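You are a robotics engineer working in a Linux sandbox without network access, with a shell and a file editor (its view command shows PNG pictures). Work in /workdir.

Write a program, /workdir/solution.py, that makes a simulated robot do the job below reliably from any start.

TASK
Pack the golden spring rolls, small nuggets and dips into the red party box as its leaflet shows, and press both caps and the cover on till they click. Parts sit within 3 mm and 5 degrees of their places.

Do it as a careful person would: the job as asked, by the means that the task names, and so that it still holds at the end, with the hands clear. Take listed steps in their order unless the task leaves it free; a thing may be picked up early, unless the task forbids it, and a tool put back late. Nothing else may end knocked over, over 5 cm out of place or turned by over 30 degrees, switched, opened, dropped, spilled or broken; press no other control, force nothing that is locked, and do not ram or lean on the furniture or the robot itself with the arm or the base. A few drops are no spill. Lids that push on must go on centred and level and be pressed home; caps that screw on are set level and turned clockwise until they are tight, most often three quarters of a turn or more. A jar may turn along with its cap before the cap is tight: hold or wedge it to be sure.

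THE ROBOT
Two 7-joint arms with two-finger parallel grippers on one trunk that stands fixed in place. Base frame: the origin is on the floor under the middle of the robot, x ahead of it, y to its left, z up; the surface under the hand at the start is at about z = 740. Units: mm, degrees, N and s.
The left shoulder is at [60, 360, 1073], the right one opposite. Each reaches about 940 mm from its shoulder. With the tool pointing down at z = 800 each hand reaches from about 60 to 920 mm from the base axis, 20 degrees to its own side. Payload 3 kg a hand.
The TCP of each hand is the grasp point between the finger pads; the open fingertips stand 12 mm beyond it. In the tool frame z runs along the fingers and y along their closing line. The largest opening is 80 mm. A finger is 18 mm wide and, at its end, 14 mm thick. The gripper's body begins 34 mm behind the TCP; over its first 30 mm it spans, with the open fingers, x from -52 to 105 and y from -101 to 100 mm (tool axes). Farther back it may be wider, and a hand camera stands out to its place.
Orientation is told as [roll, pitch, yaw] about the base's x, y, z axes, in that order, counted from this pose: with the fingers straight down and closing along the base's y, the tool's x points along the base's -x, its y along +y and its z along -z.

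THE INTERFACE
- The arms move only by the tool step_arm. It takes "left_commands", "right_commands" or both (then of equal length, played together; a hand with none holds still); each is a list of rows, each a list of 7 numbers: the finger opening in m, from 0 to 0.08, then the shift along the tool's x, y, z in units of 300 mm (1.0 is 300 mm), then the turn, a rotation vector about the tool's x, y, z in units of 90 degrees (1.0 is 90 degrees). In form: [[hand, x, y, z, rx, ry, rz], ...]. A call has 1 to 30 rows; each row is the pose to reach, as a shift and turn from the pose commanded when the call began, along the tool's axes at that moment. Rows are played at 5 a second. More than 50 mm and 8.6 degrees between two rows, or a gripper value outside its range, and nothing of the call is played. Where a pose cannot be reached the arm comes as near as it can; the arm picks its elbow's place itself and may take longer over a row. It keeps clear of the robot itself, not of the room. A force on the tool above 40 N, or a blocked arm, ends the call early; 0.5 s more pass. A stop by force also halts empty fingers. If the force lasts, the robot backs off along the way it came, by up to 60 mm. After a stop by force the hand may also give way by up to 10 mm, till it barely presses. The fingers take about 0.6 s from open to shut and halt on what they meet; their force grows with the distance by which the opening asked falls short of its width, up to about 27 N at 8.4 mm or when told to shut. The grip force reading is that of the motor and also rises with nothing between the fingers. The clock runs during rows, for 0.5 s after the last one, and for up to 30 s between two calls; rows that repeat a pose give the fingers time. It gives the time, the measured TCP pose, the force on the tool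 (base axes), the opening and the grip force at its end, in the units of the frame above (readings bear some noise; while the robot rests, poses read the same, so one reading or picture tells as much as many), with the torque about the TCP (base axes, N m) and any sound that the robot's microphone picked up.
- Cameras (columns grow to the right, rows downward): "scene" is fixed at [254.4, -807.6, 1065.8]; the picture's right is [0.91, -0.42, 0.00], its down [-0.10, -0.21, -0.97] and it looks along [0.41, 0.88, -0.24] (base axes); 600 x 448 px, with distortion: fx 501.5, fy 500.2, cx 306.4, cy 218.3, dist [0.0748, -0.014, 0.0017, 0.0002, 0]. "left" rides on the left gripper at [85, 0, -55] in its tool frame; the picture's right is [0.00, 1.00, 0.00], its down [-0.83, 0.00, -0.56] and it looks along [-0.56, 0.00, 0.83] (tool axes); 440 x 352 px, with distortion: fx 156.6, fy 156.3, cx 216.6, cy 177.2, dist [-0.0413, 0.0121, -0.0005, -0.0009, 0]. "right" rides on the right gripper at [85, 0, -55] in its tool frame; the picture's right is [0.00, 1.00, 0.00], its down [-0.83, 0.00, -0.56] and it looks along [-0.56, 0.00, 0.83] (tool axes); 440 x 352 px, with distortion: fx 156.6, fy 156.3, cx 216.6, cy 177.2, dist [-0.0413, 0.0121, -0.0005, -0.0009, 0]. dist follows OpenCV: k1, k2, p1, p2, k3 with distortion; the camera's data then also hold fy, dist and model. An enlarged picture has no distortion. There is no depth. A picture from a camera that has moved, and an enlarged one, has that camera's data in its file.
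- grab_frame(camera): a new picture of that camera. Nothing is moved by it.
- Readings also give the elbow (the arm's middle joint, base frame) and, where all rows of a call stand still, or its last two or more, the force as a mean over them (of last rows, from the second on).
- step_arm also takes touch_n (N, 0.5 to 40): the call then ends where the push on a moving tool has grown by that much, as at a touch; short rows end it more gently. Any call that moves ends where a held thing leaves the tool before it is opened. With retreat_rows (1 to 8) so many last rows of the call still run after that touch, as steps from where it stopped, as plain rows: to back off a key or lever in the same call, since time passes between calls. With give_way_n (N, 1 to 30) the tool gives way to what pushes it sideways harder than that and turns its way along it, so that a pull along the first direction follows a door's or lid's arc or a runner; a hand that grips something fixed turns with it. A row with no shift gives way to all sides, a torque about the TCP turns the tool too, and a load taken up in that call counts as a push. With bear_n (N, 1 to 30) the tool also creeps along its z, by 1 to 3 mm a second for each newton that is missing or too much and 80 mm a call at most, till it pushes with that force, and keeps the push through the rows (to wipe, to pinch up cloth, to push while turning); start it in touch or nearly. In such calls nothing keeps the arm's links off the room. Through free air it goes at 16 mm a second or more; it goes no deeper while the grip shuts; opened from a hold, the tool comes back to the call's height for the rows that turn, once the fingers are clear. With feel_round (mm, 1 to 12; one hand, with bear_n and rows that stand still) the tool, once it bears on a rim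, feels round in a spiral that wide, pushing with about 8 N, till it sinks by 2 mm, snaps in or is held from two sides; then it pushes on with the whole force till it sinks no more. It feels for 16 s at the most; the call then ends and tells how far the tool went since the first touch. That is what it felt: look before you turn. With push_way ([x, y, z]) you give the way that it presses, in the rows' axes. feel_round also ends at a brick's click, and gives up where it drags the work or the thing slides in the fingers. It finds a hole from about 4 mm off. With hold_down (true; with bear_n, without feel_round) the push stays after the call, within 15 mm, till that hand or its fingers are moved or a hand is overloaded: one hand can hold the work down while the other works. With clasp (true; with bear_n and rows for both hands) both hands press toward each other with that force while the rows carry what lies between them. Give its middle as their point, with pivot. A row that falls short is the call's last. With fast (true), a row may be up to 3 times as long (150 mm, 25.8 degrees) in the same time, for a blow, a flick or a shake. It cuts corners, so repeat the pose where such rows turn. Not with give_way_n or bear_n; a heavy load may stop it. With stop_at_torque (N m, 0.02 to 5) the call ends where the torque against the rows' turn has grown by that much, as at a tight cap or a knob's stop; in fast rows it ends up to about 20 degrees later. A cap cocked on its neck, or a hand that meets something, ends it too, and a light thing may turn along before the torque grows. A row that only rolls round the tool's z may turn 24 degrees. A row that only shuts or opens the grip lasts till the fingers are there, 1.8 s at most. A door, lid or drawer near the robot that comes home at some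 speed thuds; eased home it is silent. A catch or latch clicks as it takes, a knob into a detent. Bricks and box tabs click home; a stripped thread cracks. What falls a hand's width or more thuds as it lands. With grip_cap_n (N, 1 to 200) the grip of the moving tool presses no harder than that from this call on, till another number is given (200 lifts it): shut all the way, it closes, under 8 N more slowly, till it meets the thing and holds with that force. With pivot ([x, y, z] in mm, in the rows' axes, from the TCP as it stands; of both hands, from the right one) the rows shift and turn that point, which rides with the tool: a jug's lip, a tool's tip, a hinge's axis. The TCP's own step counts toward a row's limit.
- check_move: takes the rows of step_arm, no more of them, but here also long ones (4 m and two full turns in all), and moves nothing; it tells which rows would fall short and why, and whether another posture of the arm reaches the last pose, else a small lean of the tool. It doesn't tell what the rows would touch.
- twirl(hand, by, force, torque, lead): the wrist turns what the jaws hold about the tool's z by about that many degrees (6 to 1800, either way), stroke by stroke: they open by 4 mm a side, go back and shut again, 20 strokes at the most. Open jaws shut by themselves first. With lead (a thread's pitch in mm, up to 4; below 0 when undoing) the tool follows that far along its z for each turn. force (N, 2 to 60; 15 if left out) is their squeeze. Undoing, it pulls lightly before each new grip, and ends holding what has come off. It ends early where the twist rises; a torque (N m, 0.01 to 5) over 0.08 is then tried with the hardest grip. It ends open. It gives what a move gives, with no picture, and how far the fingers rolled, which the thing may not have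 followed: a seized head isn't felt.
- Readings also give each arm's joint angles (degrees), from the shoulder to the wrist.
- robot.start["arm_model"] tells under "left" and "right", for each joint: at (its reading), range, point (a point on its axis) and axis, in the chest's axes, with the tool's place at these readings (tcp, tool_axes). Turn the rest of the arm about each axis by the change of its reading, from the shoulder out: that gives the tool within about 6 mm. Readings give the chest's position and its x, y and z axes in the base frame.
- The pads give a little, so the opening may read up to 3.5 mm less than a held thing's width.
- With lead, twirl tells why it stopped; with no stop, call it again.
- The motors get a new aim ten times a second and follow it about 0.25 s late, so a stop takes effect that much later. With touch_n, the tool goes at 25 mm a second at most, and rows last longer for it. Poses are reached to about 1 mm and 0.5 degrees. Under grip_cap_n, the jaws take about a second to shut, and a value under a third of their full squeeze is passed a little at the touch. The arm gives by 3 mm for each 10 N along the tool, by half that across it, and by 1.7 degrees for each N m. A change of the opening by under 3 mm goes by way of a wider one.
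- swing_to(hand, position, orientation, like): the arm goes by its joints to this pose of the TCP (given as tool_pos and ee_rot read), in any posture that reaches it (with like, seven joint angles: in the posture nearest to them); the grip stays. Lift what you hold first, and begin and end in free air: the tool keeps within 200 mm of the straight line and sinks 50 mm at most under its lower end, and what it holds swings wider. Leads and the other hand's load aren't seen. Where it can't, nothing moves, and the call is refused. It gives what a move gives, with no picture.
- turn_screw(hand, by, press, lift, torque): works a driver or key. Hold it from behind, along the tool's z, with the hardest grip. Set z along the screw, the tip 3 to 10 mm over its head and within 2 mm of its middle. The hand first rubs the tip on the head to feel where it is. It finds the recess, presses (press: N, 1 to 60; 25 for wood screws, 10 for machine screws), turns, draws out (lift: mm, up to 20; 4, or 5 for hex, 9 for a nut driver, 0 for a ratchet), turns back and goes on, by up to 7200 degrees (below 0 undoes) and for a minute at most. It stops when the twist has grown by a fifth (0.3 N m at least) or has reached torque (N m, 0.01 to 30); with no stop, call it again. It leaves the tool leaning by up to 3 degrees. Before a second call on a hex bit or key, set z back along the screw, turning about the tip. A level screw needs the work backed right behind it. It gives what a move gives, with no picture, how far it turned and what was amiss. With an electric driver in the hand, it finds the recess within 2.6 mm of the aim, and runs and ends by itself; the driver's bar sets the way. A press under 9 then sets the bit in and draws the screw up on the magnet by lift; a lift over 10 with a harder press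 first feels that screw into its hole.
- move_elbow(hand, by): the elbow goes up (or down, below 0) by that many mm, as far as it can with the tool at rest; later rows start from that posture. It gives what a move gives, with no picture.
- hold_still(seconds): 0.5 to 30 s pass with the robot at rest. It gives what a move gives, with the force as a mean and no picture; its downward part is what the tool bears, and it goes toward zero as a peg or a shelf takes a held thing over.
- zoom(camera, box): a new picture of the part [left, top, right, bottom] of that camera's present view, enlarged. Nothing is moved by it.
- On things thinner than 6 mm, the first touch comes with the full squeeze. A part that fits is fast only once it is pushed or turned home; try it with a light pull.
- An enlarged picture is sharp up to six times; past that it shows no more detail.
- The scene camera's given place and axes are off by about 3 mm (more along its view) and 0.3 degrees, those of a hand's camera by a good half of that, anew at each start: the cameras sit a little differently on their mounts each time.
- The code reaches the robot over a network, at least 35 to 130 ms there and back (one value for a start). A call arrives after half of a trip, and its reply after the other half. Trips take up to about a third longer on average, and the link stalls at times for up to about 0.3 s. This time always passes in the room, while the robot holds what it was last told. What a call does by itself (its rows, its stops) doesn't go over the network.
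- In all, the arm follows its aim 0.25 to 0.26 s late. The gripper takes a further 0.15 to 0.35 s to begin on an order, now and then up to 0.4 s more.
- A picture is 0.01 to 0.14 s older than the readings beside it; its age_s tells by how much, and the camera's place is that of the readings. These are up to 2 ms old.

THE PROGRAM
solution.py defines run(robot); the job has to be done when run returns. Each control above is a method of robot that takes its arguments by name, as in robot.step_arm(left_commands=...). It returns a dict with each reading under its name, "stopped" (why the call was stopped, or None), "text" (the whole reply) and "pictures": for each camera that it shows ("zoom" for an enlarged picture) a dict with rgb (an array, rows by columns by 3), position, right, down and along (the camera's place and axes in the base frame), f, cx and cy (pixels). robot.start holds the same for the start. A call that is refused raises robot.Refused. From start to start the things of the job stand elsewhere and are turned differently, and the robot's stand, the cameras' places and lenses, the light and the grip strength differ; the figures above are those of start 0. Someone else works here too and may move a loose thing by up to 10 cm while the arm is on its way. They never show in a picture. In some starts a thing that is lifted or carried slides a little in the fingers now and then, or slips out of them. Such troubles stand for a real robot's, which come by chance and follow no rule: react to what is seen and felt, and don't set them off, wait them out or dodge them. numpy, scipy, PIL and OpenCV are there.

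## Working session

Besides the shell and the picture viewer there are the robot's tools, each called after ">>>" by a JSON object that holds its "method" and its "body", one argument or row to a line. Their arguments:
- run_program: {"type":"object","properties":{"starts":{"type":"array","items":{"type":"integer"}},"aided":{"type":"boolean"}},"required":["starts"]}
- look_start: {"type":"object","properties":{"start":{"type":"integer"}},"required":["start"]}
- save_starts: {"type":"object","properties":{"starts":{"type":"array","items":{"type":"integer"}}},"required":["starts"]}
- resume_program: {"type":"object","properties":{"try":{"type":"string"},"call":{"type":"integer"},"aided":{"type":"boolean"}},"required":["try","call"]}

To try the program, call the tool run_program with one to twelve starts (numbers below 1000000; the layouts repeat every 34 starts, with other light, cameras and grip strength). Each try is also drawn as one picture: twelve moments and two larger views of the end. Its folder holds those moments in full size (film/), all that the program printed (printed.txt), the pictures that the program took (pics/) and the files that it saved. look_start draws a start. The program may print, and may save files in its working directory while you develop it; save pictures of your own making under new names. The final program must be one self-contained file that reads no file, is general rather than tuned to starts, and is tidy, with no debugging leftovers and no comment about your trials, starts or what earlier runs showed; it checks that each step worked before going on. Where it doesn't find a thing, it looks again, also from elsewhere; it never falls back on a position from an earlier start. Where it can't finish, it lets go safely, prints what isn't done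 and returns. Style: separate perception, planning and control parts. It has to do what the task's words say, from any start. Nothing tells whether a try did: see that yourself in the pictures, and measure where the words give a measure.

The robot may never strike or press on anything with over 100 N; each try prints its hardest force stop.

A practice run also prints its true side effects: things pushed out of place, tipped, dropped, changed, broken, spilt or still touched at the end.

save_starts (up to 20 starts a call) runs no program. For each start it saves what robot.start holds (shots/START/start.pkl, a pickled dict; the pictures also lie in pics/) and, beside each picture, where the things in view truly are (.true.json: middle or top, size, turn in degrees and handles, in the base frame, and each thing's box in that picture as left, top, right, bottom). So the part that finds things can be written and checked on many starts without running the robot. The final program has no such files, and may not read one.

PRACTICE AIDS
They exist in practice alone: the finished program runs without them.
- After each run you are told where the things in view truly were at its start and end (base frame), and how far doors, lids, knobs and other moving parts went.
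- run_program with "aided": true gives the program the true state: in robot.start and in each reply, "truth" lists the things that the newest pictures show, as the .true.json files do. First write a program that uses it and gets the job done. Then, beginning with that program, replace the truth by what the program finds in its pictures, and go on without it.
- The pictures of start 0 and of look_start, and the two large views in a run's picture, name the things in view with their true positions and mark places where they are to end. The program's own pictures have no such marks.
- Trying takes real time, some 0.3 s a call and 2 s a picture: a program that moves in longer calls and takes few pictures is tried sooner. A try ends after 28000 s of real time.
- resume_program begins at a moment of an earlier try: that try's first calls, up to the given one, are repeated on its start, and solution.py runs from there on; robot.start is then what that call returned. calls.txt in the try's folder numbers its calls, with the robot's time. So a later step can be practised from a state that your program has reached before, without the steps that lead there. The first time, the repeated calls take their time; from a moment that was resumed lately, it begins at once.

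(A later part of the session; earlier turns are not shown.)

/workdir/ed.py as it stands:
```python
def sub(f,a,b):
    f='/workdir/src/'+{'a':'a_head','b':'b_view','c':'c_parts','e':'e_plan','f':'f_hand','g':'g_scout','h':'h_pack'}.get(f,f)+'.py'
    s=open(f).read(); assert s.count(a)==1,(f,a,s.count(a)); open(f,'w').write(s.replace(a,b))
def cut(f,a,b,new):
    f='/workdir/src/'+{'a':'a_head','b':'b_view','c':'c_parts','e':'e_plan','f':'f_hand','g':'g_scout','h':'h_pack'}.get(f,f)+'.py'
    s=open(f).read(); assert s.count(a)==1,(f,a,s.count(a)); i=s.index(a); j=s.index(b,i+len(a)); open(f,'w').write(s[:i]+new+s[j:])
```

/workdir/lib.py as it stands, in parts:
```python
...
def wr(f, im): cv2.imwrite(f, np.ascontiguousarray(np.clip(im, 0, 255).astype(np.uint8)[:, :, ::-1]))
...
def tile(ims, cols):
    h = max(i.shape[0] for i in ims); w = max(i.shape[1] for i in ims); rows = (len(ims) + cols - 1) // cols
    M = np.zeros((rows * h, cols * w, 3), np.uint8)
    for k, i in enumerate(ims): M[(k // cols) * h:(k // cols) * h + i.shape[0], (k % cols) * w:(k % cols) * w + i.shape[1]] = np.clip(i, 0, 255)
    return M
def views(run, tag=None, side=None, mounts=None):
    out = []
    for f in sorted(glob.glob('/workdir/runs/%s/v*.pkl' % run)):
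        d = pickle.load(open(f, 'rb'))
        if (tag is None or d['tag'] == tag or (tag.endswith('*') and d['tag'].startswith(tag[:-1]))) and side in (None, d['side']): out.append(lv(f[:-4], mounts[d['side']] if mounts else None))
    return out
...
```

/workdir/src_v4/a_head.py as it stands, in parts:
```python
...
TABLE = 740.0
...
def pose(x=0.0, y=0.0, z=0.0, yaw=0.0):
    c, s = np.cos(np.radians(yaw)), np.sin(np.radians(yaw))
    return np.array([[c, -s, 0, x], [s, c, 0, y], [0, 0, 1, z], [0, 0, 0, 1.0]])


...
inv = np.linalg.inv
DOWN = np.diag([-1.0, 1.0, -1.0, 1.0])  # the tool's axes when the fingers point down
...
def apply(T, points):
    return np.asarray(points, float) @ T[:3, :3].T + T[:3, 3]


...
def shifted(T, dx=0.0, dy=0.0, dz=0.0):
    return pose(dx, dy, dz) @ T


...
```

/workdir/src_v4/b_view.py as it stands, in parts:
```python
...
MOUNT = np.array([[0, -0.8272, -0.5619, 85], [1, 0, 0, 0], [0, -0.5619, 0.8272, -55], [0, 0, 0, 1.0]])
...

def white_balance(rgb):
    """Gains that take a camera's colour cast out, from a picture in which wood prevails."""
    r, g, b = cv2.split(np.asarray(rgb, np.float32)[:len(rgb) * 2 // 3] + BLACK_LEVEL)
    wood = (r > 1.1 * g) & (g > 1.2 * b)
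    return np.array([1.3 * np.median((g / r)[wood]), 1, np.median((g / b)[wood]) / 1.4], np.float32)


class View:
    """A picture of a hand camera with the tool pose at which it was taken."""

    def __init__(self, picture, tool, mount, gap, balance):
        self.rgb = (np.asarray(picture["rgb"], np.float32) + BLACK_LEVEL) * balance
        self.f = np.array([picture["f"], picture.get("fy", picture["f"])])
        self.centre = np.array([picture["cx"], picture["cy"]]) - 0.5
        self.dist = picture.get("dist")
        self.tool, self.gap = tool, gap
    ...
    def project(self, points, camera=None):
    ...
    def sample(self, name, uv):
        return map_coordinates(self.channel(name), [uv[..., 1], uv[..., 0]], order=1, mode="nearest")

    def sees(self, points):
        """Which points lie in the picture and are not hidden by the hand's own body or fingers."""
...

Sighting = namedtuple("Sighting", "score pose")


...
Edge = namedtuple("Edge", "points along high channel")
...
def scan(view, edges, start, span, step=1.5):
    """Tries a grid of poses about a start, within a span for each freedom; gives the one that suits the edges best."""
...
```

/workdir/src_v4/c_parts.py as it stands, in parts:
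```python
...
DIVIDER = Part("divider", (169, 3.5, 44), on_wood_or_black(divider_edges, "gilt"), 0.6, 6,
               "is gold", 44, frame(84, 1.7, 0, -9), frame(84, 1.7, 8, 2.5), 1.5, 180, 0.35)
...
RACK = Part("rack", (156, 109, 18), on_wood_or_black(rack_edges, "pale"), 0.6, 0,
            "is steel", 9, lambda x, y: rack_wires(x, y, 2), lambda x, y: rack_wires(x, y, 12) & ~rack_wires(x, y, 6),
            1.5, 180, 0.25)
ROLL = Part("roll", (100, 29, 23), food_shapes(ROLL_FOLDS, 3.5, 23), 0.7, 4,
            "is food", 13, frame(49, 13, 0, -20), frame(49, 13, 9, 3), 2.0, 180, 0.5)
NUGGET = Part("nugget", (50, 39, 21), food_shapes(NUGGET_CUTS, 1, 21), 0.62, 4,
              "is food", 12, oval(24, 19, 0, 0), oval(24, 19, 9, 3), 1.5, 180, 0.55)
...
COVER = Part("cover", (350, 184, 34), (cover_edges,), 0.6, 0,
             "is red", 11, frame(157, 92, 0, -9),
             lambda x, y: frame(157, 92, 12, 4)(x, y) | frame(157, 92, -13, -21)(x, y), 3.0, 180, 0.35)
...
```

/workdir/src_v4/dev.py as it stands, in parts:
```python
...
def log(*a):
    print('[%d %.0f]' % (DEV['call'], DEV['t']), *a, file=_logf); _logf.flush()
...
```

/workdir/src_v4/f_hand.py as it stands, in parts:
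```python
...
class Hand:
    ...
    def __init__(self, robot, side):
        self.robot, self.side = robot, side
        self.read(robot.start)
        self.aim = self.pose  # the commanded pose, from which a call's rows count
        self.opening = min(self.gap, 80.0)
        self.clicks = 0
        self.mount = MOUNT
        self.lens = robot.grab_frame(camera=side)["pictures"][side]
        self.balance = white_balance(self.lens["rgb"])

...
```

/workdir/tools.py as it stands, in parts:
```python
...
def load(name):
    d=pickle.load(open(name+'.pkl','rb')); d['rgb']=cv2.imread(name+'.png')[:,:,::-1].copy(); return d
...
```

```bash
cd /workdir && cat src/h_pack.py; cat chk.sh dl.sh
```

```text
# =====================================================================================
# Control: packing
# =====================================================================================

Hold = namedtuple("Hold", "hand part source offset")  # offset: the part's pose in the tool's frame


class Packer:
    """Takes the parts to their places, one by one, and checks each of them there."""

    def __init__(self, robot):
        self.scout = Scout(robot)
        self.hold = None
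        self.vacant = []  # where on the tray food has been taken from
        self.failed = []  # tool poses of grasps that took nothing
        self.flaws = {}  # for a packed place, what is still amiss there

    def holding(self):
        """Whether a part is still between the fingers; one that has slipped out is given up."""
        if self.hold is not None and self.hold.hand.gap < 0.6 * GRIPS[self.hold.part].width:
            log('  LOST', self.hold.hand.gap, p4(self.hold.hand.pose))  # DEV
            self.hold = None
        return self.hold is not None

    def clicks(self):
        return sum(hand.clicks for hand in self.scout.hands.values())

    def seize(self, part, source, grasp):
        """Comes down on a part, grips it and lifts it; tells whether it is in the hand."""
        hand, grip, tool = self.scout.hand, GRIPS[part], source @ grasp
        short = hand.descend(tool, max(RIM + TIP + 8 - tool[2, 3], 22), opening=grip.opening)
        if short < 3:
            if hand.grip(grip):
                self.hold = Hold(hand, part, source, inv(shifted(tool, dz=short)) @ source)
                hand.rise()
                return self.holding()
            hand.fingers(grip.opening)
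        log('  PICK FAILED', untwist(inv(tool) @ hand.pose), hand.force)  # DEV
        self.failed.append(tool)
        hand.rise()
        return False

    def pick(self, piece, plan):
        """Measures a part once more from over it and takes it up; tells whether it is in the hand."""
        part, hand = piece.part, self.scout.use(plan.side)
        over = plan.source @ plan.grasp @ pose(z=-60 - part.size[0] / 6)
        source = self.scout.confirm(piece) if hand.travel(over, opening=80) else None
        if source is None:
            return False
        return self.seize(part, source if part.period else pose(*source[:3, 3], yaw_of(plan.source)), plan.grasp)

    def hand_over(self, seat):
        """Passes a divider that is held across one end to the other hand, which takes it by its faces."""
        giver, taker = self.hold.hand, self.scout.hands[OTHER[self.hold.hand.side]]
        offer, divider, grasp = plan_handover(giver.side, self.hold.offset)
        if giver.travel(offer) and self.holding():
            divider, tool = giver.pose @ divider, giver.pose @ grasp
            if taker.travel(tool @ pose(z=-70), opening=30) and taker.move(tool, step=4, touch_n=3):
                taker.settle(tool)
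                log('  handover', untwist(inv(tool) @ taker.pose), taker.force, giver.force)  # DEV
                if taker.grip(GRIPS[DIVIDER]):
                    self.hold = Hold(taker, DIVIDER, seat, inv(tool) @ divider)
            log('  handed', self.hold.hand.side, untwist(inv(tool) @ taker.pose), taker.force, giver.force)  # DEV
            idle = giver if self.hold.hand is taker else taker
            idle.fingers(GRIPS[FALLEN].let_go)
            idle.move(idle.aim @ pose(z=-80), step=10)
            idle.park()
        if self.holding():
            self.scout.hand = self.hold.hand
            if self.hold.part is FALLEN:
                self.set_down(self.hold.source)

    def rescue(self, plan, seat):
        """Takes up a fallen divider; tells whether it is in a hand and can be set in its slot."""
        log('  RESCUE', plan.side, plan.part.name, p4(plan.source @ plan.grasp))  # DEV
        over = shifted(plan.source @ plan.grasp, dz=60)
        if self.scout.use(plan.side).travel(over, opening=80) and self.seize(plan.part, plan.source, plan.grasp):
            if plan.part is FALLEN:
                self.hand_over(seat)
        elif plan.part is FALLEN and self.scout.in_box(plan.source):
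            self.drag(plan_shove(plan.source, self.scout.box))
        if not self.holding():
            self.scout.look_around(DIVIDER, plan.source)
        return self.holding()

    def lower(self, seat, drop=0.0):
        """Brings the held part down on a seat, or to `drop` over it; gives how far short it ended."""
        tool = shifted(seat, dz=drop) @ inv(self.hold.offset)
        return self.hold.hand.descend(tool, RIM + 9 - drop - seat[2, 3], 0 if drop else 4)

    def let_go(self):
        hand, part, self.hold = self.hold.hand, self.hold.part, None
        hand.fingers(GRIPS[part].let_go)
        log('  let go', hand.gap, hand.force)  # DEV
        hand.rise()

    def set_down(self, where):
        """Stands the held part down at a pose."""
        self.hold.hand.travel(at_height(where @ inv(self.hold.offset), CLEAR))
        if self.holding():
            self.lower(where)
            self.let_go()

    def drag(self, stroke, back=None):
        """Sets the fingertips on a part and slides it along under them; tells whether it lay flat.

        A roll that stands high has turned on its side: it is rolled along `back` instead, unless that lifts it more.
        """
        hand, flat = self.scout.use(stroke.side), False
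        level = stroke.start[2, 3] + 1.5
        if hand.travel(shifted(stroke.start, dz=15), opening=stroke.opening):
            if -4 < hand.descend(stroke.start, 15, 6, touch=2) < 10:
                first = hand.wipe(stroke.start)
                flat = back is None or first < level
                log('  drag start', untwist(inv(stroke.start) @ hand.pose), hand.force)  # DEV
                for goal in [stroke.goal] if flat else [shifted(stroke.start, *back * d) for d in range(2, 16, 2)]:
                    if not level < hand.wipe(goal) < first + 0.8:
                        break
                    log('  ROLL BACK', untwist(inv(stroke.start) @ hand.pose), hand.force)  # DEV
                log('  drag end', untwist(inv(stroke.goal) @ hand.pose), hand.force)  # DEV
        hand.rise()
        return flat

    def bring_near(self, piece):
        """Moves a part that lies too far off for an upright grasp nearer; gives the pose where it should be then."""
        part = piece.part
        if self.vacant and part is not COVER:
            spot = self.vacant[0] if part in FOOD else pose(*np.median(self.vacant, 0)[:3, 3])
            plan = plan_fetch(part, piece.pose, spot, self.failed)
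            if plan:
                log('  fetch', plan.side, p4(plan.source), p4(plan.goal), untwist(plan.grasp @ DOWN))  # DEV
                if self.pick(piece, plan):
                    self.set_down(plan.goal)
                return self.scout.hand.pose
        stroke = plan_draw(part, piece.pose)
        log('  draw', stroke.side, p4(stroke.start), p4(stroke.goal), slack(stroke.side, stroke.start))  # DEV
        self.drag(stroke)
        return stroke.goal

    def take(self, place):
        """Finds a part for a place and takes it up; tells whether it is in the hand."""
        plate = self.scout.find_fallen() if place.part is DIVIDER else None
        plan = None if plate is None else plan_rescue(plate, self.failed)
        if plan:
            return self.rescue(plan, seat_of(place, self.scout.box))
        piece = self.scout.find(place.part)
        plan = plan_transfer(place.part, piece.pose, seat_of(place, self.scout.box), failed=self.failed)
        log('plan', plan and (plan.side, p4(plan.source @ plan.grasp), p4(plan.goal @ plan.grasp)))  # DEV
        if plan and self.pick(piece, plan):
            return True
        self.scout.look_around(place.part, piece.pose if plan else self.bring_near(piece))
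        return False

    def approach(self, place):
        """Brings the held part over its place; gives its seat as seen from there, or None."""
        scout, part = self.scout, place.part
        DEV['tag'] = 'hover ' + part.name  # DEV
        for from_afar in (part is COVER, True):  # from close by, the cover hides the box
            if from_afar:
                scout.follow_box()
            seat = seat_of(place, scout.box)
            arrived = self.holding() and self.hold.hand.travel(at_height(seat @ inv(self.hold.offset), CLEAR))
            if not self.holding():
                return None
            if arrived and part is CAP:
                seat = scout.see_cup(seat)
                if seat is not None:
                    return seat
            elif arrived and (from_afar or scout.see_box()):
                log('  held', versus(part, self.hold.hand.pose @ self.hold.offset))  # DEV
                return seat_of(place, scout.box)
        return None

    def insert(self, seat, drop):
        """Lowers the held part into its seat, feeling about where it catches; tells whether it is to be let go.

        A divider that has entered with one end only has turned in the fingers, and needs a new grasp.
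        """
        hand, part = self.hold.hand, self.hold.part
        for tap in TAPS:
            clicks = hand.clicks
            short = self.lower(seat @ pose(*tap), drop)
            if not self.holding():
                return False
            if part in LIDS and short < 12:
                hand.press(clicks, 15)
                short = (hand.pose @ self.hold.offset)[2, 3] - seat[2, 3]
            if hand.clicks > clicks or short < (2 if part in LIDS else 30 if part is DIVIDER else 7):
                return True
            log('  CAUGHT', tap, short)  # DEV
        return False

    def put(self, place):
        """Sets the held part in its place, or else back where it was; tells whether it came down at its place."""
        hand, source = self.hold.hand, self.hold.source
        seat = self.approach(place)
        if seat is not None and self.insert(seat, place.drop):
            self.let_go()
            if place.part in FOOD:
                self.vacant.append(source)
            return True
        log('  PUT FAILED', self.holding(), p4(hand.pose))  # DEV
        if self.holding():
            self.set_down(source)
        elif apart(hand.pose, seat_of(place, self.scout.box)) < 20:
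            return True
        self.scout.look_around(place.part, hand.pose)
        return False

    def align(self, place, flat=True):
        """Checks the part at a place and slides it true; tells whether it is there.

        A part that is not known to lie flat is felt as well.
        """
        offset, way = self.scout.inspect(place), 0
        for _ in range(5 if GRIPS[place.part].stance is not None else 0):
            if offset is None or (flat and misfit(offset) < 0.5):
                break
            seat, way = seat_of(place, self.scout.box), -way or np.copysign(1, offset[1, 3])
            log('  NUDGE', p4(offset))  # DEV
            stroke = plan_nudge(place.part, seat @ offset, seat)
            flat = self.drag(stroke, way * seat[:2, 1] if place.part is ROLL else None)
            offset = self.scout.inspect(place)
        if offset is None or (place.part is DIVIDER and misfit(offset) > 1):
            self.scout.look_around(place.part, seat_of(place, self.scout.box))
            return False
        self.flaws.pop(place, None)
        if misfit(offset) > 0.9:
            self.flaws[place] = "lies %.1f mm and %.0f degrees off" % (np.hypot(*offset[:2, 3]), abs(yaw_of(offset)))
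        elif not flat:
            self.flaws[place] = "does not lie flat"
        return True

    def press_home(self, place):
        """Presses with the fingertips on a lid that lies in its place but has not clicked."""
        seat = seat_of(place, self.scout.box)
        stroke = plan_nudge(place.part, seat, seat)
        hand, clicks = self.scout.use(stroke.side), self.clicks()
        log('  PRESS HOME')  # DEV
        if hand.travel(shifted(stroke.start, dz=20), opening=0):
            own = hand.clicks
            if hand.descend(stroke.start, 20, 4) < 12:
                hand.press(own, 30)
        hand.rise()
        if self.clicks() == clicks:
            raise Unfinished("the %s did not click" % place.part.name)

    def pack(self, place):
        log('==', place.part.name, place[1:])  # DEV
        for _ in range(10):
            clicks = self.clicks()
            if not (self.take(place) and self.put(place)):
                continue
            if self.align(place, flat=place.part is not ROLL) or (place.part in LIDS and self.clicks() > clicks):
                if place.part in LIDS and self.clicks() == clicks:
                    self.press_home(place)
                self.scout.packed.append(place)
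                return
        raise Unfinished("a %s could not be set in its place" % place.part.name)

    def review(self):
        """Checks once more what later parts may have pushed aside."""
        log('== review')  # DEV
        for place in [place for place in self.scout.packed if place.part in (*FOOD, CAP)]:
            if not self.align(place) and place.part is not CAP:
                self.scout.packed.remove(place)
                self.pack(place)

    def work(self):
        self.scout.find_box()
        for side in ("right", "left"):
            self.scout.calibrate(side)
        for place in LEAFLET:
            if dev_skip(place): continue  # DEV
            if place.part is COVER:
                self.review()
            self.pack(place)

    def stand_back(self):
        """Sets down what is still held and takes both hands away."""
        if self.holding():
            self.set_down(self.hold.source)
        for hand in self.scout.hands.values():
            hand.park()

    def report(self):
        for place in LEAFLET:
            flaw = self.flaws.get(place) if place in self.scout.packed else "is not packed"
            if flaw:
                print("Not done: the %s at (%.0f, %.0f) in the box %s." % (place.part.name, place.x, place.y, flaw))


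def run(robot):
    robot = Spy(robot)  # DEV
    packer = Packer(robot)
    for stage in (packer.work, packer.stand_back):
        try:
            stage()
        except (Unfinished, robot.Refused) as trouble:
            print("Stopped:", trouble)
    packer.report()
#!/bin/bash
for r in /workdir/runs/$1*; do echo "## $r"; head -5 $r/printed.txt; grep -E "CAUGHT|LOST|FAILED|SURVEY|PRESS|reach|left the|thud|blocked|40 N" $r/log.txt | grep -v '^\[2 0\]' | cut -c1-150 | head -12
echo "snaps $(grep -c 'heard: snap' $r/log.txt) follows $(grep -c 'follow box' $r/log.txt) nudges $(grep -c NUDGE $r/log.txt) askew $(grep -c ASKEW $r/log.txt) draws $(grep -c '  draw' $r/log.txt) fetches $(grep -c '  fetch' $r/log.txt) arounds $(grep -c '  around' $r/log.txt)"
sed -n '/== review/,$p' $r/log.txt | python3 -c "
import sys,re,numpy as np
L=[l for l in sys.stdin if 'CHECK' in l or 'NUDGE' in l]; L=[l for l,n in zip(L,L[1:]+['']) if 'CHECK' in l and 'NUDGE' not in n]
v=lambda s: [float(x) for x in re.findall(r'-?\d+\.?\d*',s)]
M=[re.search(r'v\d+ (\[.*?\]) (\S+) \d (?:T(\[.*?\]) t(\d+))?',l) for l in L]
if M:
  print('seen: max %.1f mm, min support %.2f'%(max(np.hypot(*v(m[1])[:2]) for m in M),min(float(m[2]) for m in M)),end=' ')
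  T=[(np.hypot(*v(m[3])[:2]),abs(v(m[3])[3]),int(m[4])) for m in M if m[3] and np.hypot(*v(m[3])[:2])<15]
  print('true: max',np.max(T,0).round(1) if T else '')
"
done
#!/bin/bash
sed -n '/TEST DROP/,$p' runs/$1/log.txt | grep -E "TEST|fallen|truth|RESCUE|handed|gap|CAUGHT|FAILED|CHECK|held|40 N|reach|descend|SURVEY|==|follow|  box" | awk '/  fallen /{ if ($0 !~ /\] (0\.[6-9][0-9]|1\.00) \[/) next; c++; if(c>1) next} !/  fallen /{c=0} {print}' | sed 's/  */ /g' | cut -c1-${3:-150} | head -${2:-40}
```

```bash
cd /workdir && cat > t28.py <<'EOF'
from lib import *
def mode(hue, widths):
    middle = np.median(hue, 0)
    for width in widths:
        middle = np.median(hue[np.linalg.norm(hue - middle, axis=1) < width], 0)
    return middle
def wb_geo(v):
    table = np.stack([*np.meshgrid(np.arange(340, 900, 5), np.arange(-500, 600, 5))], -1).reshape(-1, 2)
    table = np.c_[table, np.full(len(table), TABLE)]
    uv = np.rint(v.project(table[v.sees(table)])).astype(int)
    c = cv2.blur(v.rgb, (3, 3))[uv[:, 1], uv[:, 0]]
    hue = np.log(c[:, :2] / c[:, 1:])
    m = mode(hue, (0.15, 0.1, 0.06, 0.06))
    return m, (np.linalg.norm(hue - m, axis=1) < 0.06).mean(), len(hue)
C=np.load('cams.npy'); R=[]
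for d in sorted(glob.glob('shots/*'),key=lambda d:int(d[6:])):
    st=pickle.load(open(d+'/start.pkl','rb'))
    for side in ('left','right'):
        p=st['pictures'][side]; T=np.eye(4); T[:3,:3]=Rotation.from_euler('xyz',st[side+'_ee_rot'],degrees=True).as_matrix(); T=shifted(T@DOWN,*st[side+'_tool_pos'])
        v=View(p,T,MOUNT,80,np.ones(3,np.float32))
        m,share,n=wb_geo(v); R.append([*m,share,n])
R=np.array(R)
e=np.linalg.norm(R[:,:2]-C[:,2:4],axis=1); print('vs ref',np.nanpercentile(e,[50,90,99,100]))
e2=np.linalg.norm(R[:,:2]-C[:,6:8],axis=1); print('vs mode',np.nanpercentile(e2,[50,90,99,100]))
np.set_printoptions(precision=3)
for i in np.argsort(-e2)[:8]: print(C[i,:8],R[i],C[i,12:15])
print('share',np.percentile(R[:,2],[0,1,5,50]),'n',np.percentile(R[:,3],[0,1,5,50]))
print('bias vs old',np.median(R[:,:2]-C[:,4:6],0), 'mode vs old',np.median(C[:,6:8]-C[:,4:6],0))
print('u range',np.percentile(R[:,0],[0,1,5,50,95,99,100]),'v',np.percentile(R[:,1],[0,1,5,50,95,99,100]))
n='start left refu refv oldu oldv newu newv bright noise sharp clip x y z n'.split()
for k in (6,7,8,9,10,11):
    o=[i for i in np.argsort(C[:,k]) if np.isfinite(C[i,k])]
    print(n[k],[(int(C[i,0]),'L' if C[i,1] else 'R',round(C[i,k],2)) for i in o[:4]+o[-4:]])
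EOF
python3 t28.py
```

```text
vs ref [0.01 0.01 0.02 0.02]
vs mode [0.01 0.02 0.02 0.03]
[417.      0.        nan     nan   0.215   0.296   0.213   0.295] [    0.203     0.27      0.404 14428.   ] [ 624.4 -312.9 1084.9]
[425.      0.      0.274   0.36    0.272   0.365   0.273   0.369] [    0.259     0.346     0.452 11656.   ] [ 583.7 -384.2  993.3]
[256.      0.      0.219   0.294   0.23    0.316   0.232   0.321] [    0.221     0.299     0.395 20284.   ] [ 452.7 -251.3 1082.4]
[357.      0.      0.274   0.35    0.282   0.37    0.282   0.371] [    0.27      0.349     0.462 14802.   ] [ 565.3 -374.6 1064.7]
[320.      0.      0.177   0.281   0.185   0.3     0.183   0.297] [    0.172     0.275     0.462 14225.   ] [ 575.9 -393.  1069.4]
[391.      0.      0.252   0.319   0.249   0.327   0.248   0.327] [    0.239     0.305     0.41  15409.   ] [ 593.2 -297.8 1067.9]
[284.      0.      0.263   0.36    0.268   0.374   0.268   0.373] [    0.258     0.353     0.481 16698.   ] [ 544.  -358.9 1089.3]
[426.      0.      0.229   0.264   0.236   0.288   0.234   0.282] [    0.225     0.262     0.446 13555.   ] [ 572.1 -388.4 1043.8]
share [0.273 0.296 0.324 0.434] n [11656.   12008.52 13591.4  16966.5 ]
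bias vs old [-0.004 -0.006] mode vs old [-0.001 -0.   ]
u range [-0.047  0.172  0.206  0.253  0.3    0.314  0.35 ] v [0.163 0.262 0.278 0.335 0.389 0.4   0.429]
newu [(179, 'R', np.float64(-0.04)), (205, 'R', np.float64(0.16)), (211, 'L', np.float64(0.17)), (378, 'R', np.float64(0.18)), (363, 'L', np.float64(0.32)), (351, 'L', np.float64(0.34)), (385, 'L', np.float64(0.34)), (247, 'L', np.float64(0.35))]
newv [(179, 'R', np.float64(0.18)), (289, 'R', np.float64(0.26)), (208, 'L', np.float64(0.26)), (205, 'R', np.float64(0.27)), (206, 'R', np.float64(0.41)), (387, 'R', np.float64(0.41)), (323, 'R', np.float64(0.42)), (385, 'L', np.float64(0.43))]
bright [(348, 'R', np.float64(106.0)), (356, 'R', np.float64(113.0)), (289, 'R', np.float64(115.0)), (294, 'L', np.float64(118.0)), (255, 'R', np.float64(186.0)), (384, 'R', np.float64(203.0)), (256, 'R', np.float64(206.0)), (393, 'R', np.float64(210.0))]
noise [(206, 'R', np.float64(0.67)), (220, 'L', np.float64(0.67)), (215, 'R', np.float64(0.67)), (375, 'R', np.float64(0.67)), (285, 'R', np.float64(1.22)), (286, 'R', np.float64(1.22)), (318, 'L', np.float64(1.22)), (384, 'R', np.float64(1.22))]
sharp [(389, 'L', np.float64(1.46)), (13, 'R', np.float64(1.47)), (322, 'L', np.float64(1.47)), (256, 'L', np.float64(1.48)), (307, 'R', np.float64(2.16)), (357, 'R', np.float64(2.17)), (383, 'R', np.float64(2.17)), (324, 'R', np.float64(2.17))]
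clip [(16, 'R', np.float64(0.0)), (18, 'L', np.float64(0.0)), (19, 'L', np.float64(0.0)), (179, 'L', np.float64(0.0)), (416, 'R', np.float64(0.06)), (384, 'R', np.float64(0.17)), (256, 'R', np.float64(0.17)), (393, 'R', np.float64(0.23))]
```

```bash
cd /workdir && python3 - <<'EOF'
from lib import *
ims=[]
for s,side in ((179,'right'),(179,'left'),(385,'left'),(348,'right'),(393,'right'),(256,'right')):
    st=pickle.load(open('shots/%d/start.pkl'%s,'rb')); ims.append(st['pictures'][side]['rgb'])
wr('o.png',tile(ims,3))
EOF
```

```text
(no output)
```

View /workdir/o.png

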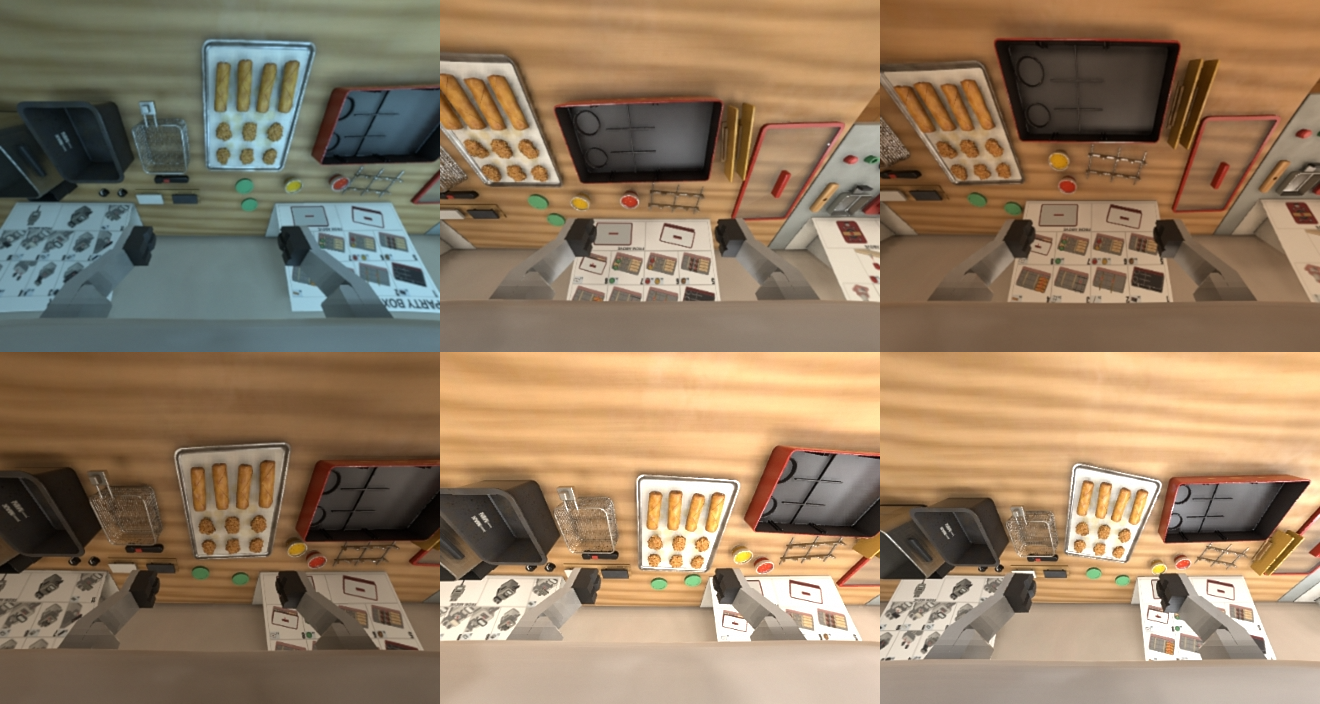

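```bash
cd /workdir && python3 - <<'EOF'
from ed import *
cut('b','def white_balance(rgb):','class View:','')
sub('b','''Sighting = namedtuple("Sighting", "score pose")
''','''def white_balance(view):
    """Gains that take a camera's colour cast out: the commonest hue on the table is that of its wood."""
    table = np.stack(np.meshgrid(np.arange(340, 900, 5), np.arange(-500, 600, 5), TABLE), -1).reshape(-1, 3)
    column, row = np.rint(view.project(table[view.sees(table)])).astype(int).T
    colours = cv2.blur(view.rgb, (3, 3))[row, column]
    hues = np.log(colours[:, :2] / colours[:, 1:])
    wood = np.median(hues, 0)
    for width in (0.15, 0.1, 0.06, 0.06):
        wood = np.median(hues[np.linalg.norm(hues - wood, axis=1) < width], 0)
    return np.array([1.3 / np.exp(wood[0]), 1, np.exp(wood[1]) / 1.4], np.float32)


Sighting = namedtuple("Sighting", "score pose")
''')
sub('f','''white_balance(self.lens["rgb"])''','''white_balance(View(self.lens, self.pose, self.mount, self.gap, 1))''')
EOF
python3 - <<'EOF'
import os; os.chdir('/workdir')
from lib import *
ims=[]
for run in sorted(glob.glob('runs/042_*')):
    vs=views(run[5:],'grip *'); print(run,len(vs),[(v.d['tag'][5:8],round(v.d['extra']['dx']),v.d['extra']['ok']) for v in vs])
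vs=views('042_start170','grip *')
seen=set()
for v in vs:
    e=v.d['extra']; k=(v.d['tag'],np.sign(e['dx']))
    if k in seen: continue
    seen.add(k); im=v.raw.copy(); cv2.putText(im,'%s %.0f'%(v.d['tag'],e['dx']),(5,340),0,0.6,(255,255,0),2); ims.append(im)
wr('o.png',tile(ims,4))
EOF
```

```text
runs/042_start170 23 [('div', 0, True), ('div', 54, True), ('div', -66, True), ('div', 53, True), ('rac', 0, True), ('rac', 18, True), ('rac', -16, True), ('rac', 59, True), ('rol', 0, True), ('rol', 32, True), ('rol', -19, True), ('rol', 0, True), ('rol', 14, True), ('rol', -35, True), ('nug', 0, True), ('nug', 15, True), ('nug', -11, True), ('nug', 0, True), ('nug', 13, True), ('nug', -15, True), ('cov', 0, True), ('cov', 24, True), ('cov', -8, True)]
runs/042_start173 23 [('div', 0, True), ('div', 33, True), ('div', -29, True), ('div', -51, True), ('rac', 0, True), ('rac', 36, True), ('rac', -61, True), ('rac', -41, True), ('rol', 0, True), ('rol', 19, True), ('rol', -31, True), ('rol', 0, True), ('rol', 17, True), ('rol', -34, True), ('nug', 0, True), ('nug', 8, True), ('nug', -14, True), ('nug', 0, True), ('nug', 8, True), ('nug', -9, True), ('cov', 0, True), ('cov', 16, True), ('cov', -19, True)]
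runs/042_start176 23 [('div', 0, True), ('div', 50, True), ('div', -54, True), ('div', 30, True), ('rac', 0, True), ('rac', 43, True), ('rac', -30, True), ('rac', -49, True), ('rol', 0, True), ('rol', 25, True), ('rol', -40, True), ('rol', 0, True), ('rol', 15, True), ('rol', -10, True), ('nug', 0, True), ('nug', 13, True), ('nug', -11, True), ('nug', 0, True), ('nug', 12, True), ('nug', -9, True), ('cov', 0, True), ('cov', 13, True), ('cov', -14, True)]
runs/042_start179 8 [('div', 0, True), ('div', 48, True), ('div', -17, True), ('div', 32, True), ('rac', 0, True), ('rac', 47, True), ('rac', -63, True), ('rac', 13, True)]
runs/042_start182 23 [('div', 0, True), ('div', 21, True), ('div', -51, True), ('div', 62, True), ('rac', 0, True), ('rac', 54, True), ('rac', -52, True), ('rac', 23, True), ('rol', 0, True), ('rol', 22, True), ('rol', -28, True), ('rol', 0, True), ('rol', 12, True), ('rol', -32, True), ('nug', 0, True), ('nug', 10, True), ('nug', -8, True), ('nug', 0, True), ('nug', 9, True), ('nug', -11, True), ('cov', 0, True), ('cov', 21, True), ('cov', -24, True)]
runs/042_start185 23 [('div', 0, True), ('div', 37, True), ('div', -45, True), ('div', -37, True), ('rac', 0, True), ('rac', 24, True), ('rac', -21, True), ('rac', 39, True), ('rol', 0, True), ('rol', 36, True), ('rol', -38, True), ('rol', 0, True), ('rol', 16, True), ('rol', -29, True), ('nug', 0, True), ('nug', 14, True), ('nug', -15, True), ('nug', 0, True), ('nug', 14, True), ('nug', -14, True), ('cov', 0, True), ('cov', 9, True), ('cov', -21, True)]
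runs/042_start188 23 [('div', 0, True), ('div', 62, True), ('div', -40, True), ('div', 46, True), ('rac', 0, True), ('rac', 64, True), ('rac', -17, True), ('rac', 17, True), ('rol', 0, True), ('rol', 29, True), ('rol', -19, True), ('rol', 0, True), ('rol', 27, True), ('rol', -11, True), ('nug', 0, True), ('nug', 12, True), ('nug', -10, True), ('nug', 0, True), ('nug', 10, True), ('nug', -9, True), ('cov', 0, True), ('cov', 11, True), ('cov', -14, True)]
```

View /workdir/o.png

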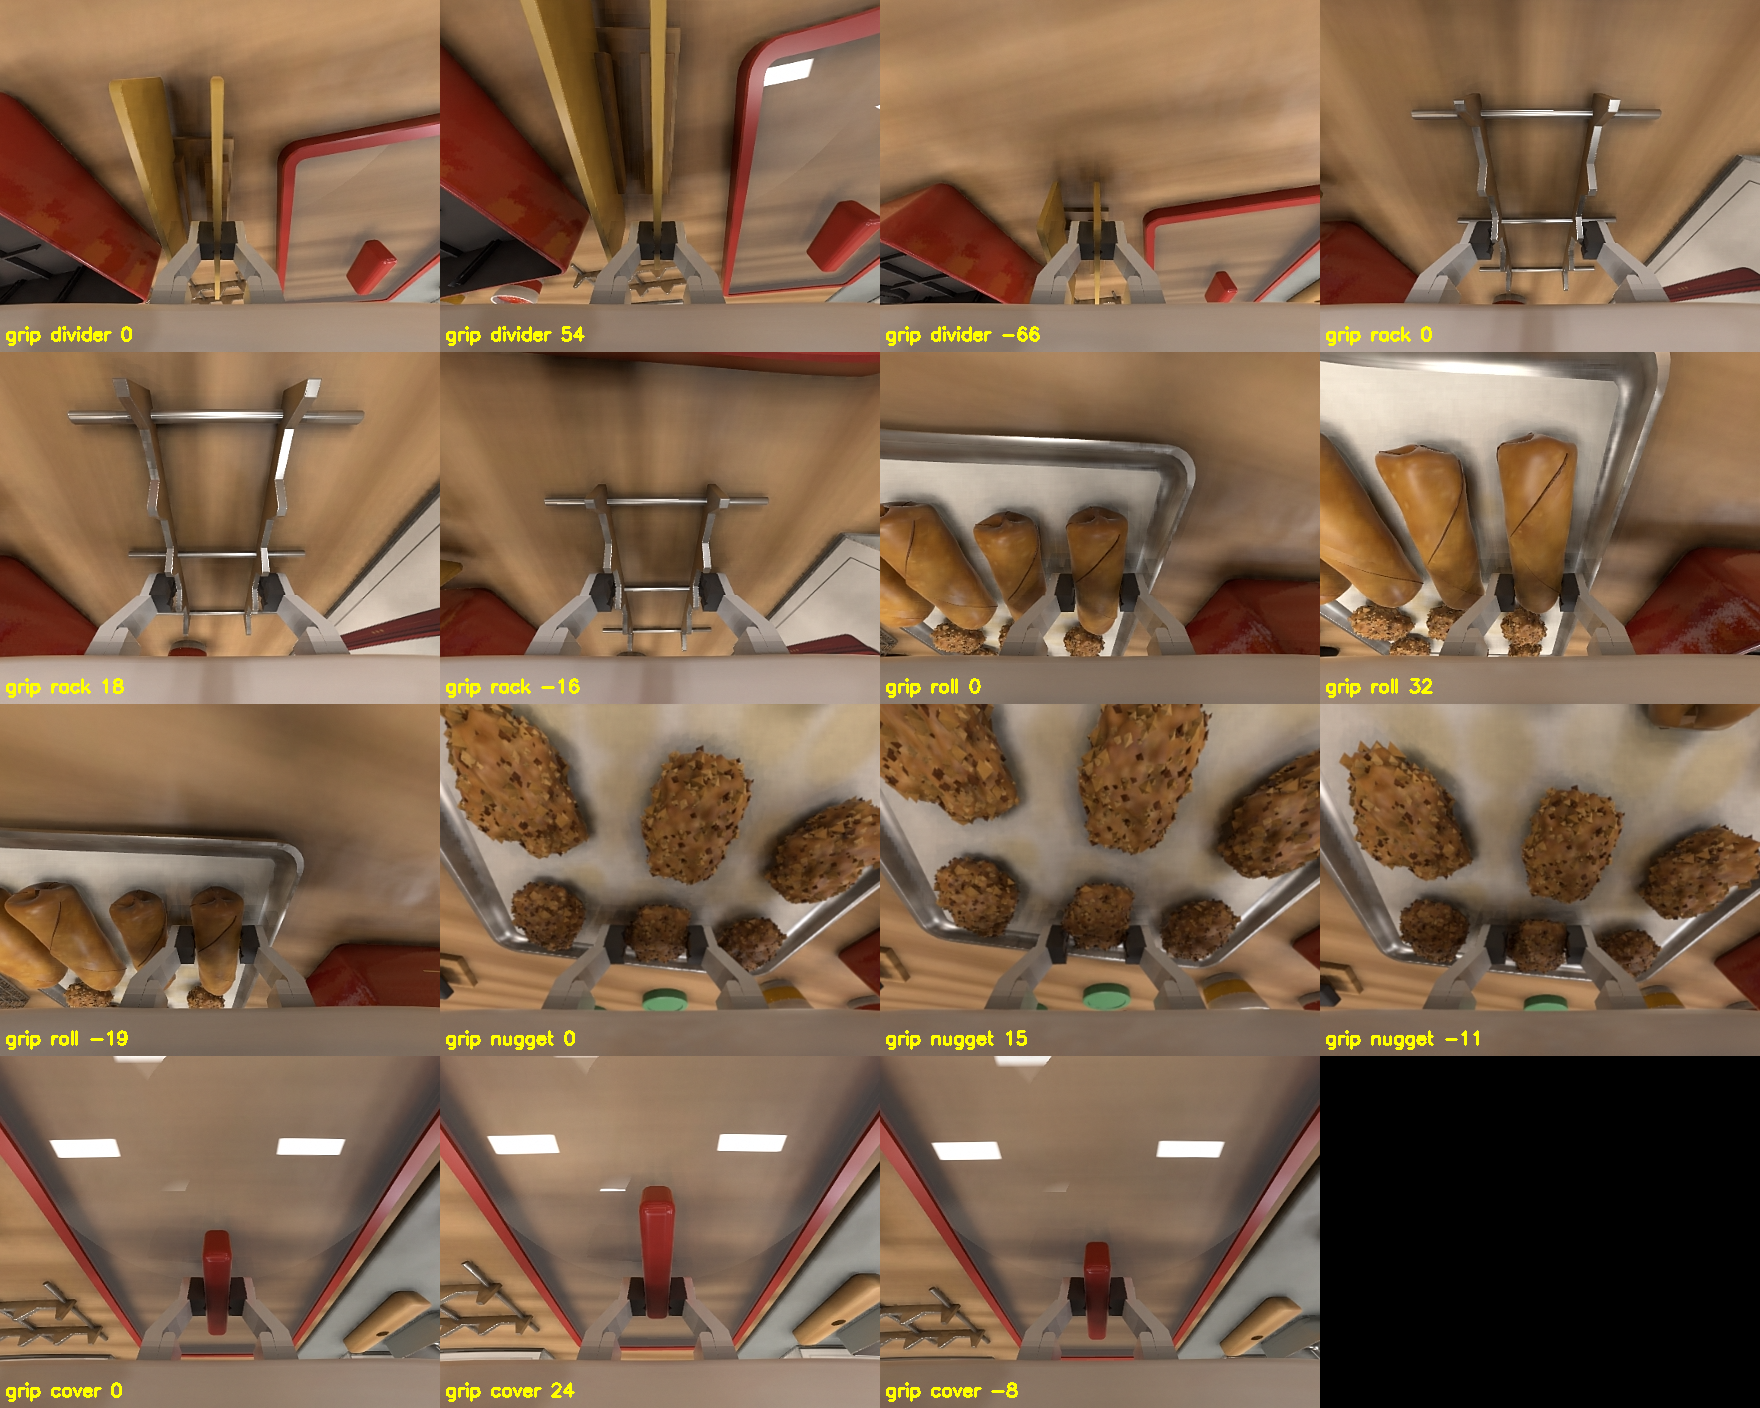

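```bash
cd /workdir && cat > t29.py <<'EOF'
from lib import *
PARTS={p.name:p for p in (DIVIDER,RACK,ROLL,NUGGET,COVER)}
def load():
    out=[]
    for run in sorted(glob.glob('runs/042_*')):
        if '179' in run: continue
        out+=views(run[5:],'grip *')
    return out
def by_scan(v,part,shape,T):
    return scan(v,shape(apply(inv(T),v.eye)),T,(part.size[0]/2-5,0,0,0,0,0))[0]
def by_colour(v,part,shape,T):
    xs=np.arange(-part.size[0],part.size[0],1.0); ys=np.arange(-part.size[1]/2-9,part.size[1]/2+9,1.0)
    X,Y=np.meshgrid(xs,ys); P=apply(T,np.stack([X,Y,0*X+part.face],-1)); seen=v.sees(P)
    c=v.sample(part.colour,v.project(P))/100
    ds=np.arange(-part.size[0]/2+5,part.size[0]/2-5,1.0); S=[]
    for d in ds:
        on,off=(t(abs(X-d),abs(Y))&seen for t in (part.on,part.off))
        S.append(((c-0.5)*on).sum())
    return ds[np.argmax(S)]
if __name__=='__main__':
  V=load()
  for name,part in PARTS.items():
    for f in (by_scan,by_colour):
        E=[];Z=[]
        for v in V:
            if v.d['tag'][5:]!=name: continue
            e=v.d['extra']; T=e['source']@pose(x=e['dx'])
            (Z if e['dx']==0 else E).append(round(f(v,part,part.shapes[e['shape']],T)+e['dx']))
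        print(name,f.__name__,'zero',Z,'off',E)
EOF
python3 t29.py
```

```text
divider by_scan zero [2, 0, 0, 2, 0, 12] off [0, -51, -1, 0, -23, -45, 6, -44, 0, 0, -54, 21, -30, -45, -34, 74, -28, -21]
divider by_colour zero [0, 0, 0, 0, -2, 0] off [-26, -28, -27, -3, -22, -22, 33, -23, 13, 0, -54, 32, -42, -44, -37, -18, -32, -33]
rack by_scan zero [1, -1, 0, 0, -1, -1] off [2, 2, 1, -1, 0, -1, -2, 0, 0, -1, 0, -1, -2, 0, -1, -1, -1, -1]
rack by_colour zero [0, -73, 10, -60, -63, 9] off [-5, 56, -2, -37, 2, 4, 13, 6, 3, -19, 3, -50, -49, 6, -34, 13, 6, -56]
roll by_scan zero [0, 0, 0, 0, 0, 0, 0, 0, 0, 0, 0, 0] off [0, -1, 0, 0, -1, -1, 1, -2, -1, -1, -1, -1, 0, -1, 0, -1, -3, -1, 1, 1, -1, -1, 0, -1]
roll by_colour zero [4, 4, 2, 4, 3, 3, 4, 4, 2, 0, 4, 4] off [2, 5, 5, 7, 5, 4, 3, 3, 4, 4, 6, 3, 4, 4, 2, 4, 5, -2, 0, -3, 3, 4, 2, 4]
nugget by_scan zero [0, -4, 0, -1, 0, -1, -3, -3, -3, -1, -3, 0] off [-1, -1, 1, -6, -1, -2, -2, -2, -1, -2, -2, -3, 1, 3, -2, -3, 1, -5, -2, -1, 2, -3, 0, 0]
nugget by_colour zero [-3, -3, -3, -4, -2, -3, -2, -3, -2, -3, -2, -4] off [-1, -3, 0, -5, -1, -4, -2, -4, -2, -3, -2, -4, 1, -2, -1, -4, -1, -2, -1, -3, 0, -3, -4, -5]
cover by_scan zero [1, 3, 6, 21, 19, 4] off [3, 4, 3, -2, 4, -3, 1, -7, 2, -3, 3, -2]
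cover by_colour zero [-3, -3, 1, -71, -70, -1] off [-2, -2, -4, 21, -1, 28, -1, -81, -2, 22, -2, 28]
```

```bash
cd /workdir && cat > t30.py <<'EOF'
from t29 import *
def crosswise(v,part,shape,T):
    edges=shape(apply(inv(T),v.eye))
    edges=[Edge(e.points[k],e.along[k],e.high[k],e.channel) for e in edges for k in [abs(e.high[:,0])>0.7] if k.any()]
    return scan(v,edges,T,(part.size[0]/2-5,0,0,0,0,0))[0]
V=load()
for name,part in PARTS.items():
    for f in (crosswise,):
      for si in ((0,1) if part in (DIVIDER,RACK) else (None,)):
        E=[];Z=[]
        for v in V:
            if v.d['tag'][5:]!=name: continue
            e=v.d['extra']; T=e['source']@pose(x=e['dx'])
            r=f(v,part,part.shapes[e['shape'] if si is None else si],T)
            Z.append(round(r,1).item()) if e['dx']==0 else E.append((round(-e['dx']),round(r)))
        print(name,si,f.__name__,'zero',Z,'off',E)
EOF
python3 t30.py
```

```text
divider 0 crosswise zero [1.5, 0.0, 0.0, 1.5, 0.0, 0.0] off [(-54, 4), (66, 14), (-53, 6), (-33, -33), (29, 6), (51, 6), (-50, 10), (54, 9), (-30, 9), (-21, -21), (51, 52), (-62, 0), (-37, -38), (45, 0), (37, 0), (-62, 14), (40, 8), (-46, 8)]
divider 1 crosswise zero [-1.5, 0.0, 10.5, 1.5, 0.0, 10.5] off [(-54, 4), (66, 14), (-53, 6), (-33, 8), (29, 4), (51, 6), (-50, 9), (54, 9), (-30, 9), (-21, -20), (51, -4), (-62, 2), (-37, -27), (45, 0), (37, 0), (-62, 9), (40, 8), (-46, 10)]
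rack 0 crosswise zero [1.5, -1.5, 0.0, 0.0, -1.5, -1.5] off [(-18, -16), (16, 18), (-59, 12), (-36, -37), (61, -10), (41, -30), (-43, -45), (30, 30), (49, -22), (-54, -55), (52, -19), (-23, -24), (-24, -25), (21, 21), (-39, -40), (-64, -66), (17, 16), (-17, -18)]
rack 1 crosswise zero [1.5, -1.5, -1.5, -1.5, -1.5, -1.5] off [(-18, -16), (16, 18), (-59, 12), (-36, -37), (61, -10), (41, -30), (-43, -45), (30, 30), (49, -22), (-54, -55), (52, -19), (-23, -25), (-24, -25), (21, 21), (-39, -40), (-64, -67), (17, 16), (-17, -18)]Traceback (most recent call last):
  File "/workdir/t30.py", line 14, in <module>
    r=f(v,part,part.shapes[e['shape'] if si is None else si],T)
  File "/workdir/t30.py", line 5, in crosswise
    return scan(v,edges,T,(part.size[0]/2-5,0,0,0,0,0))[0]
           ~~~~^^^^^^^^^^^^^^^^^^^^^^^^^^^^^^^^^^^^^^^^
  File "/workdir/src/b_view.py", line 218, in scan
    lever = max(np.linalg.norm(edge.points[:, :2], axis=1).max(initial=1) for edge in edges)
ValueError: max() iterable argument is empty
```

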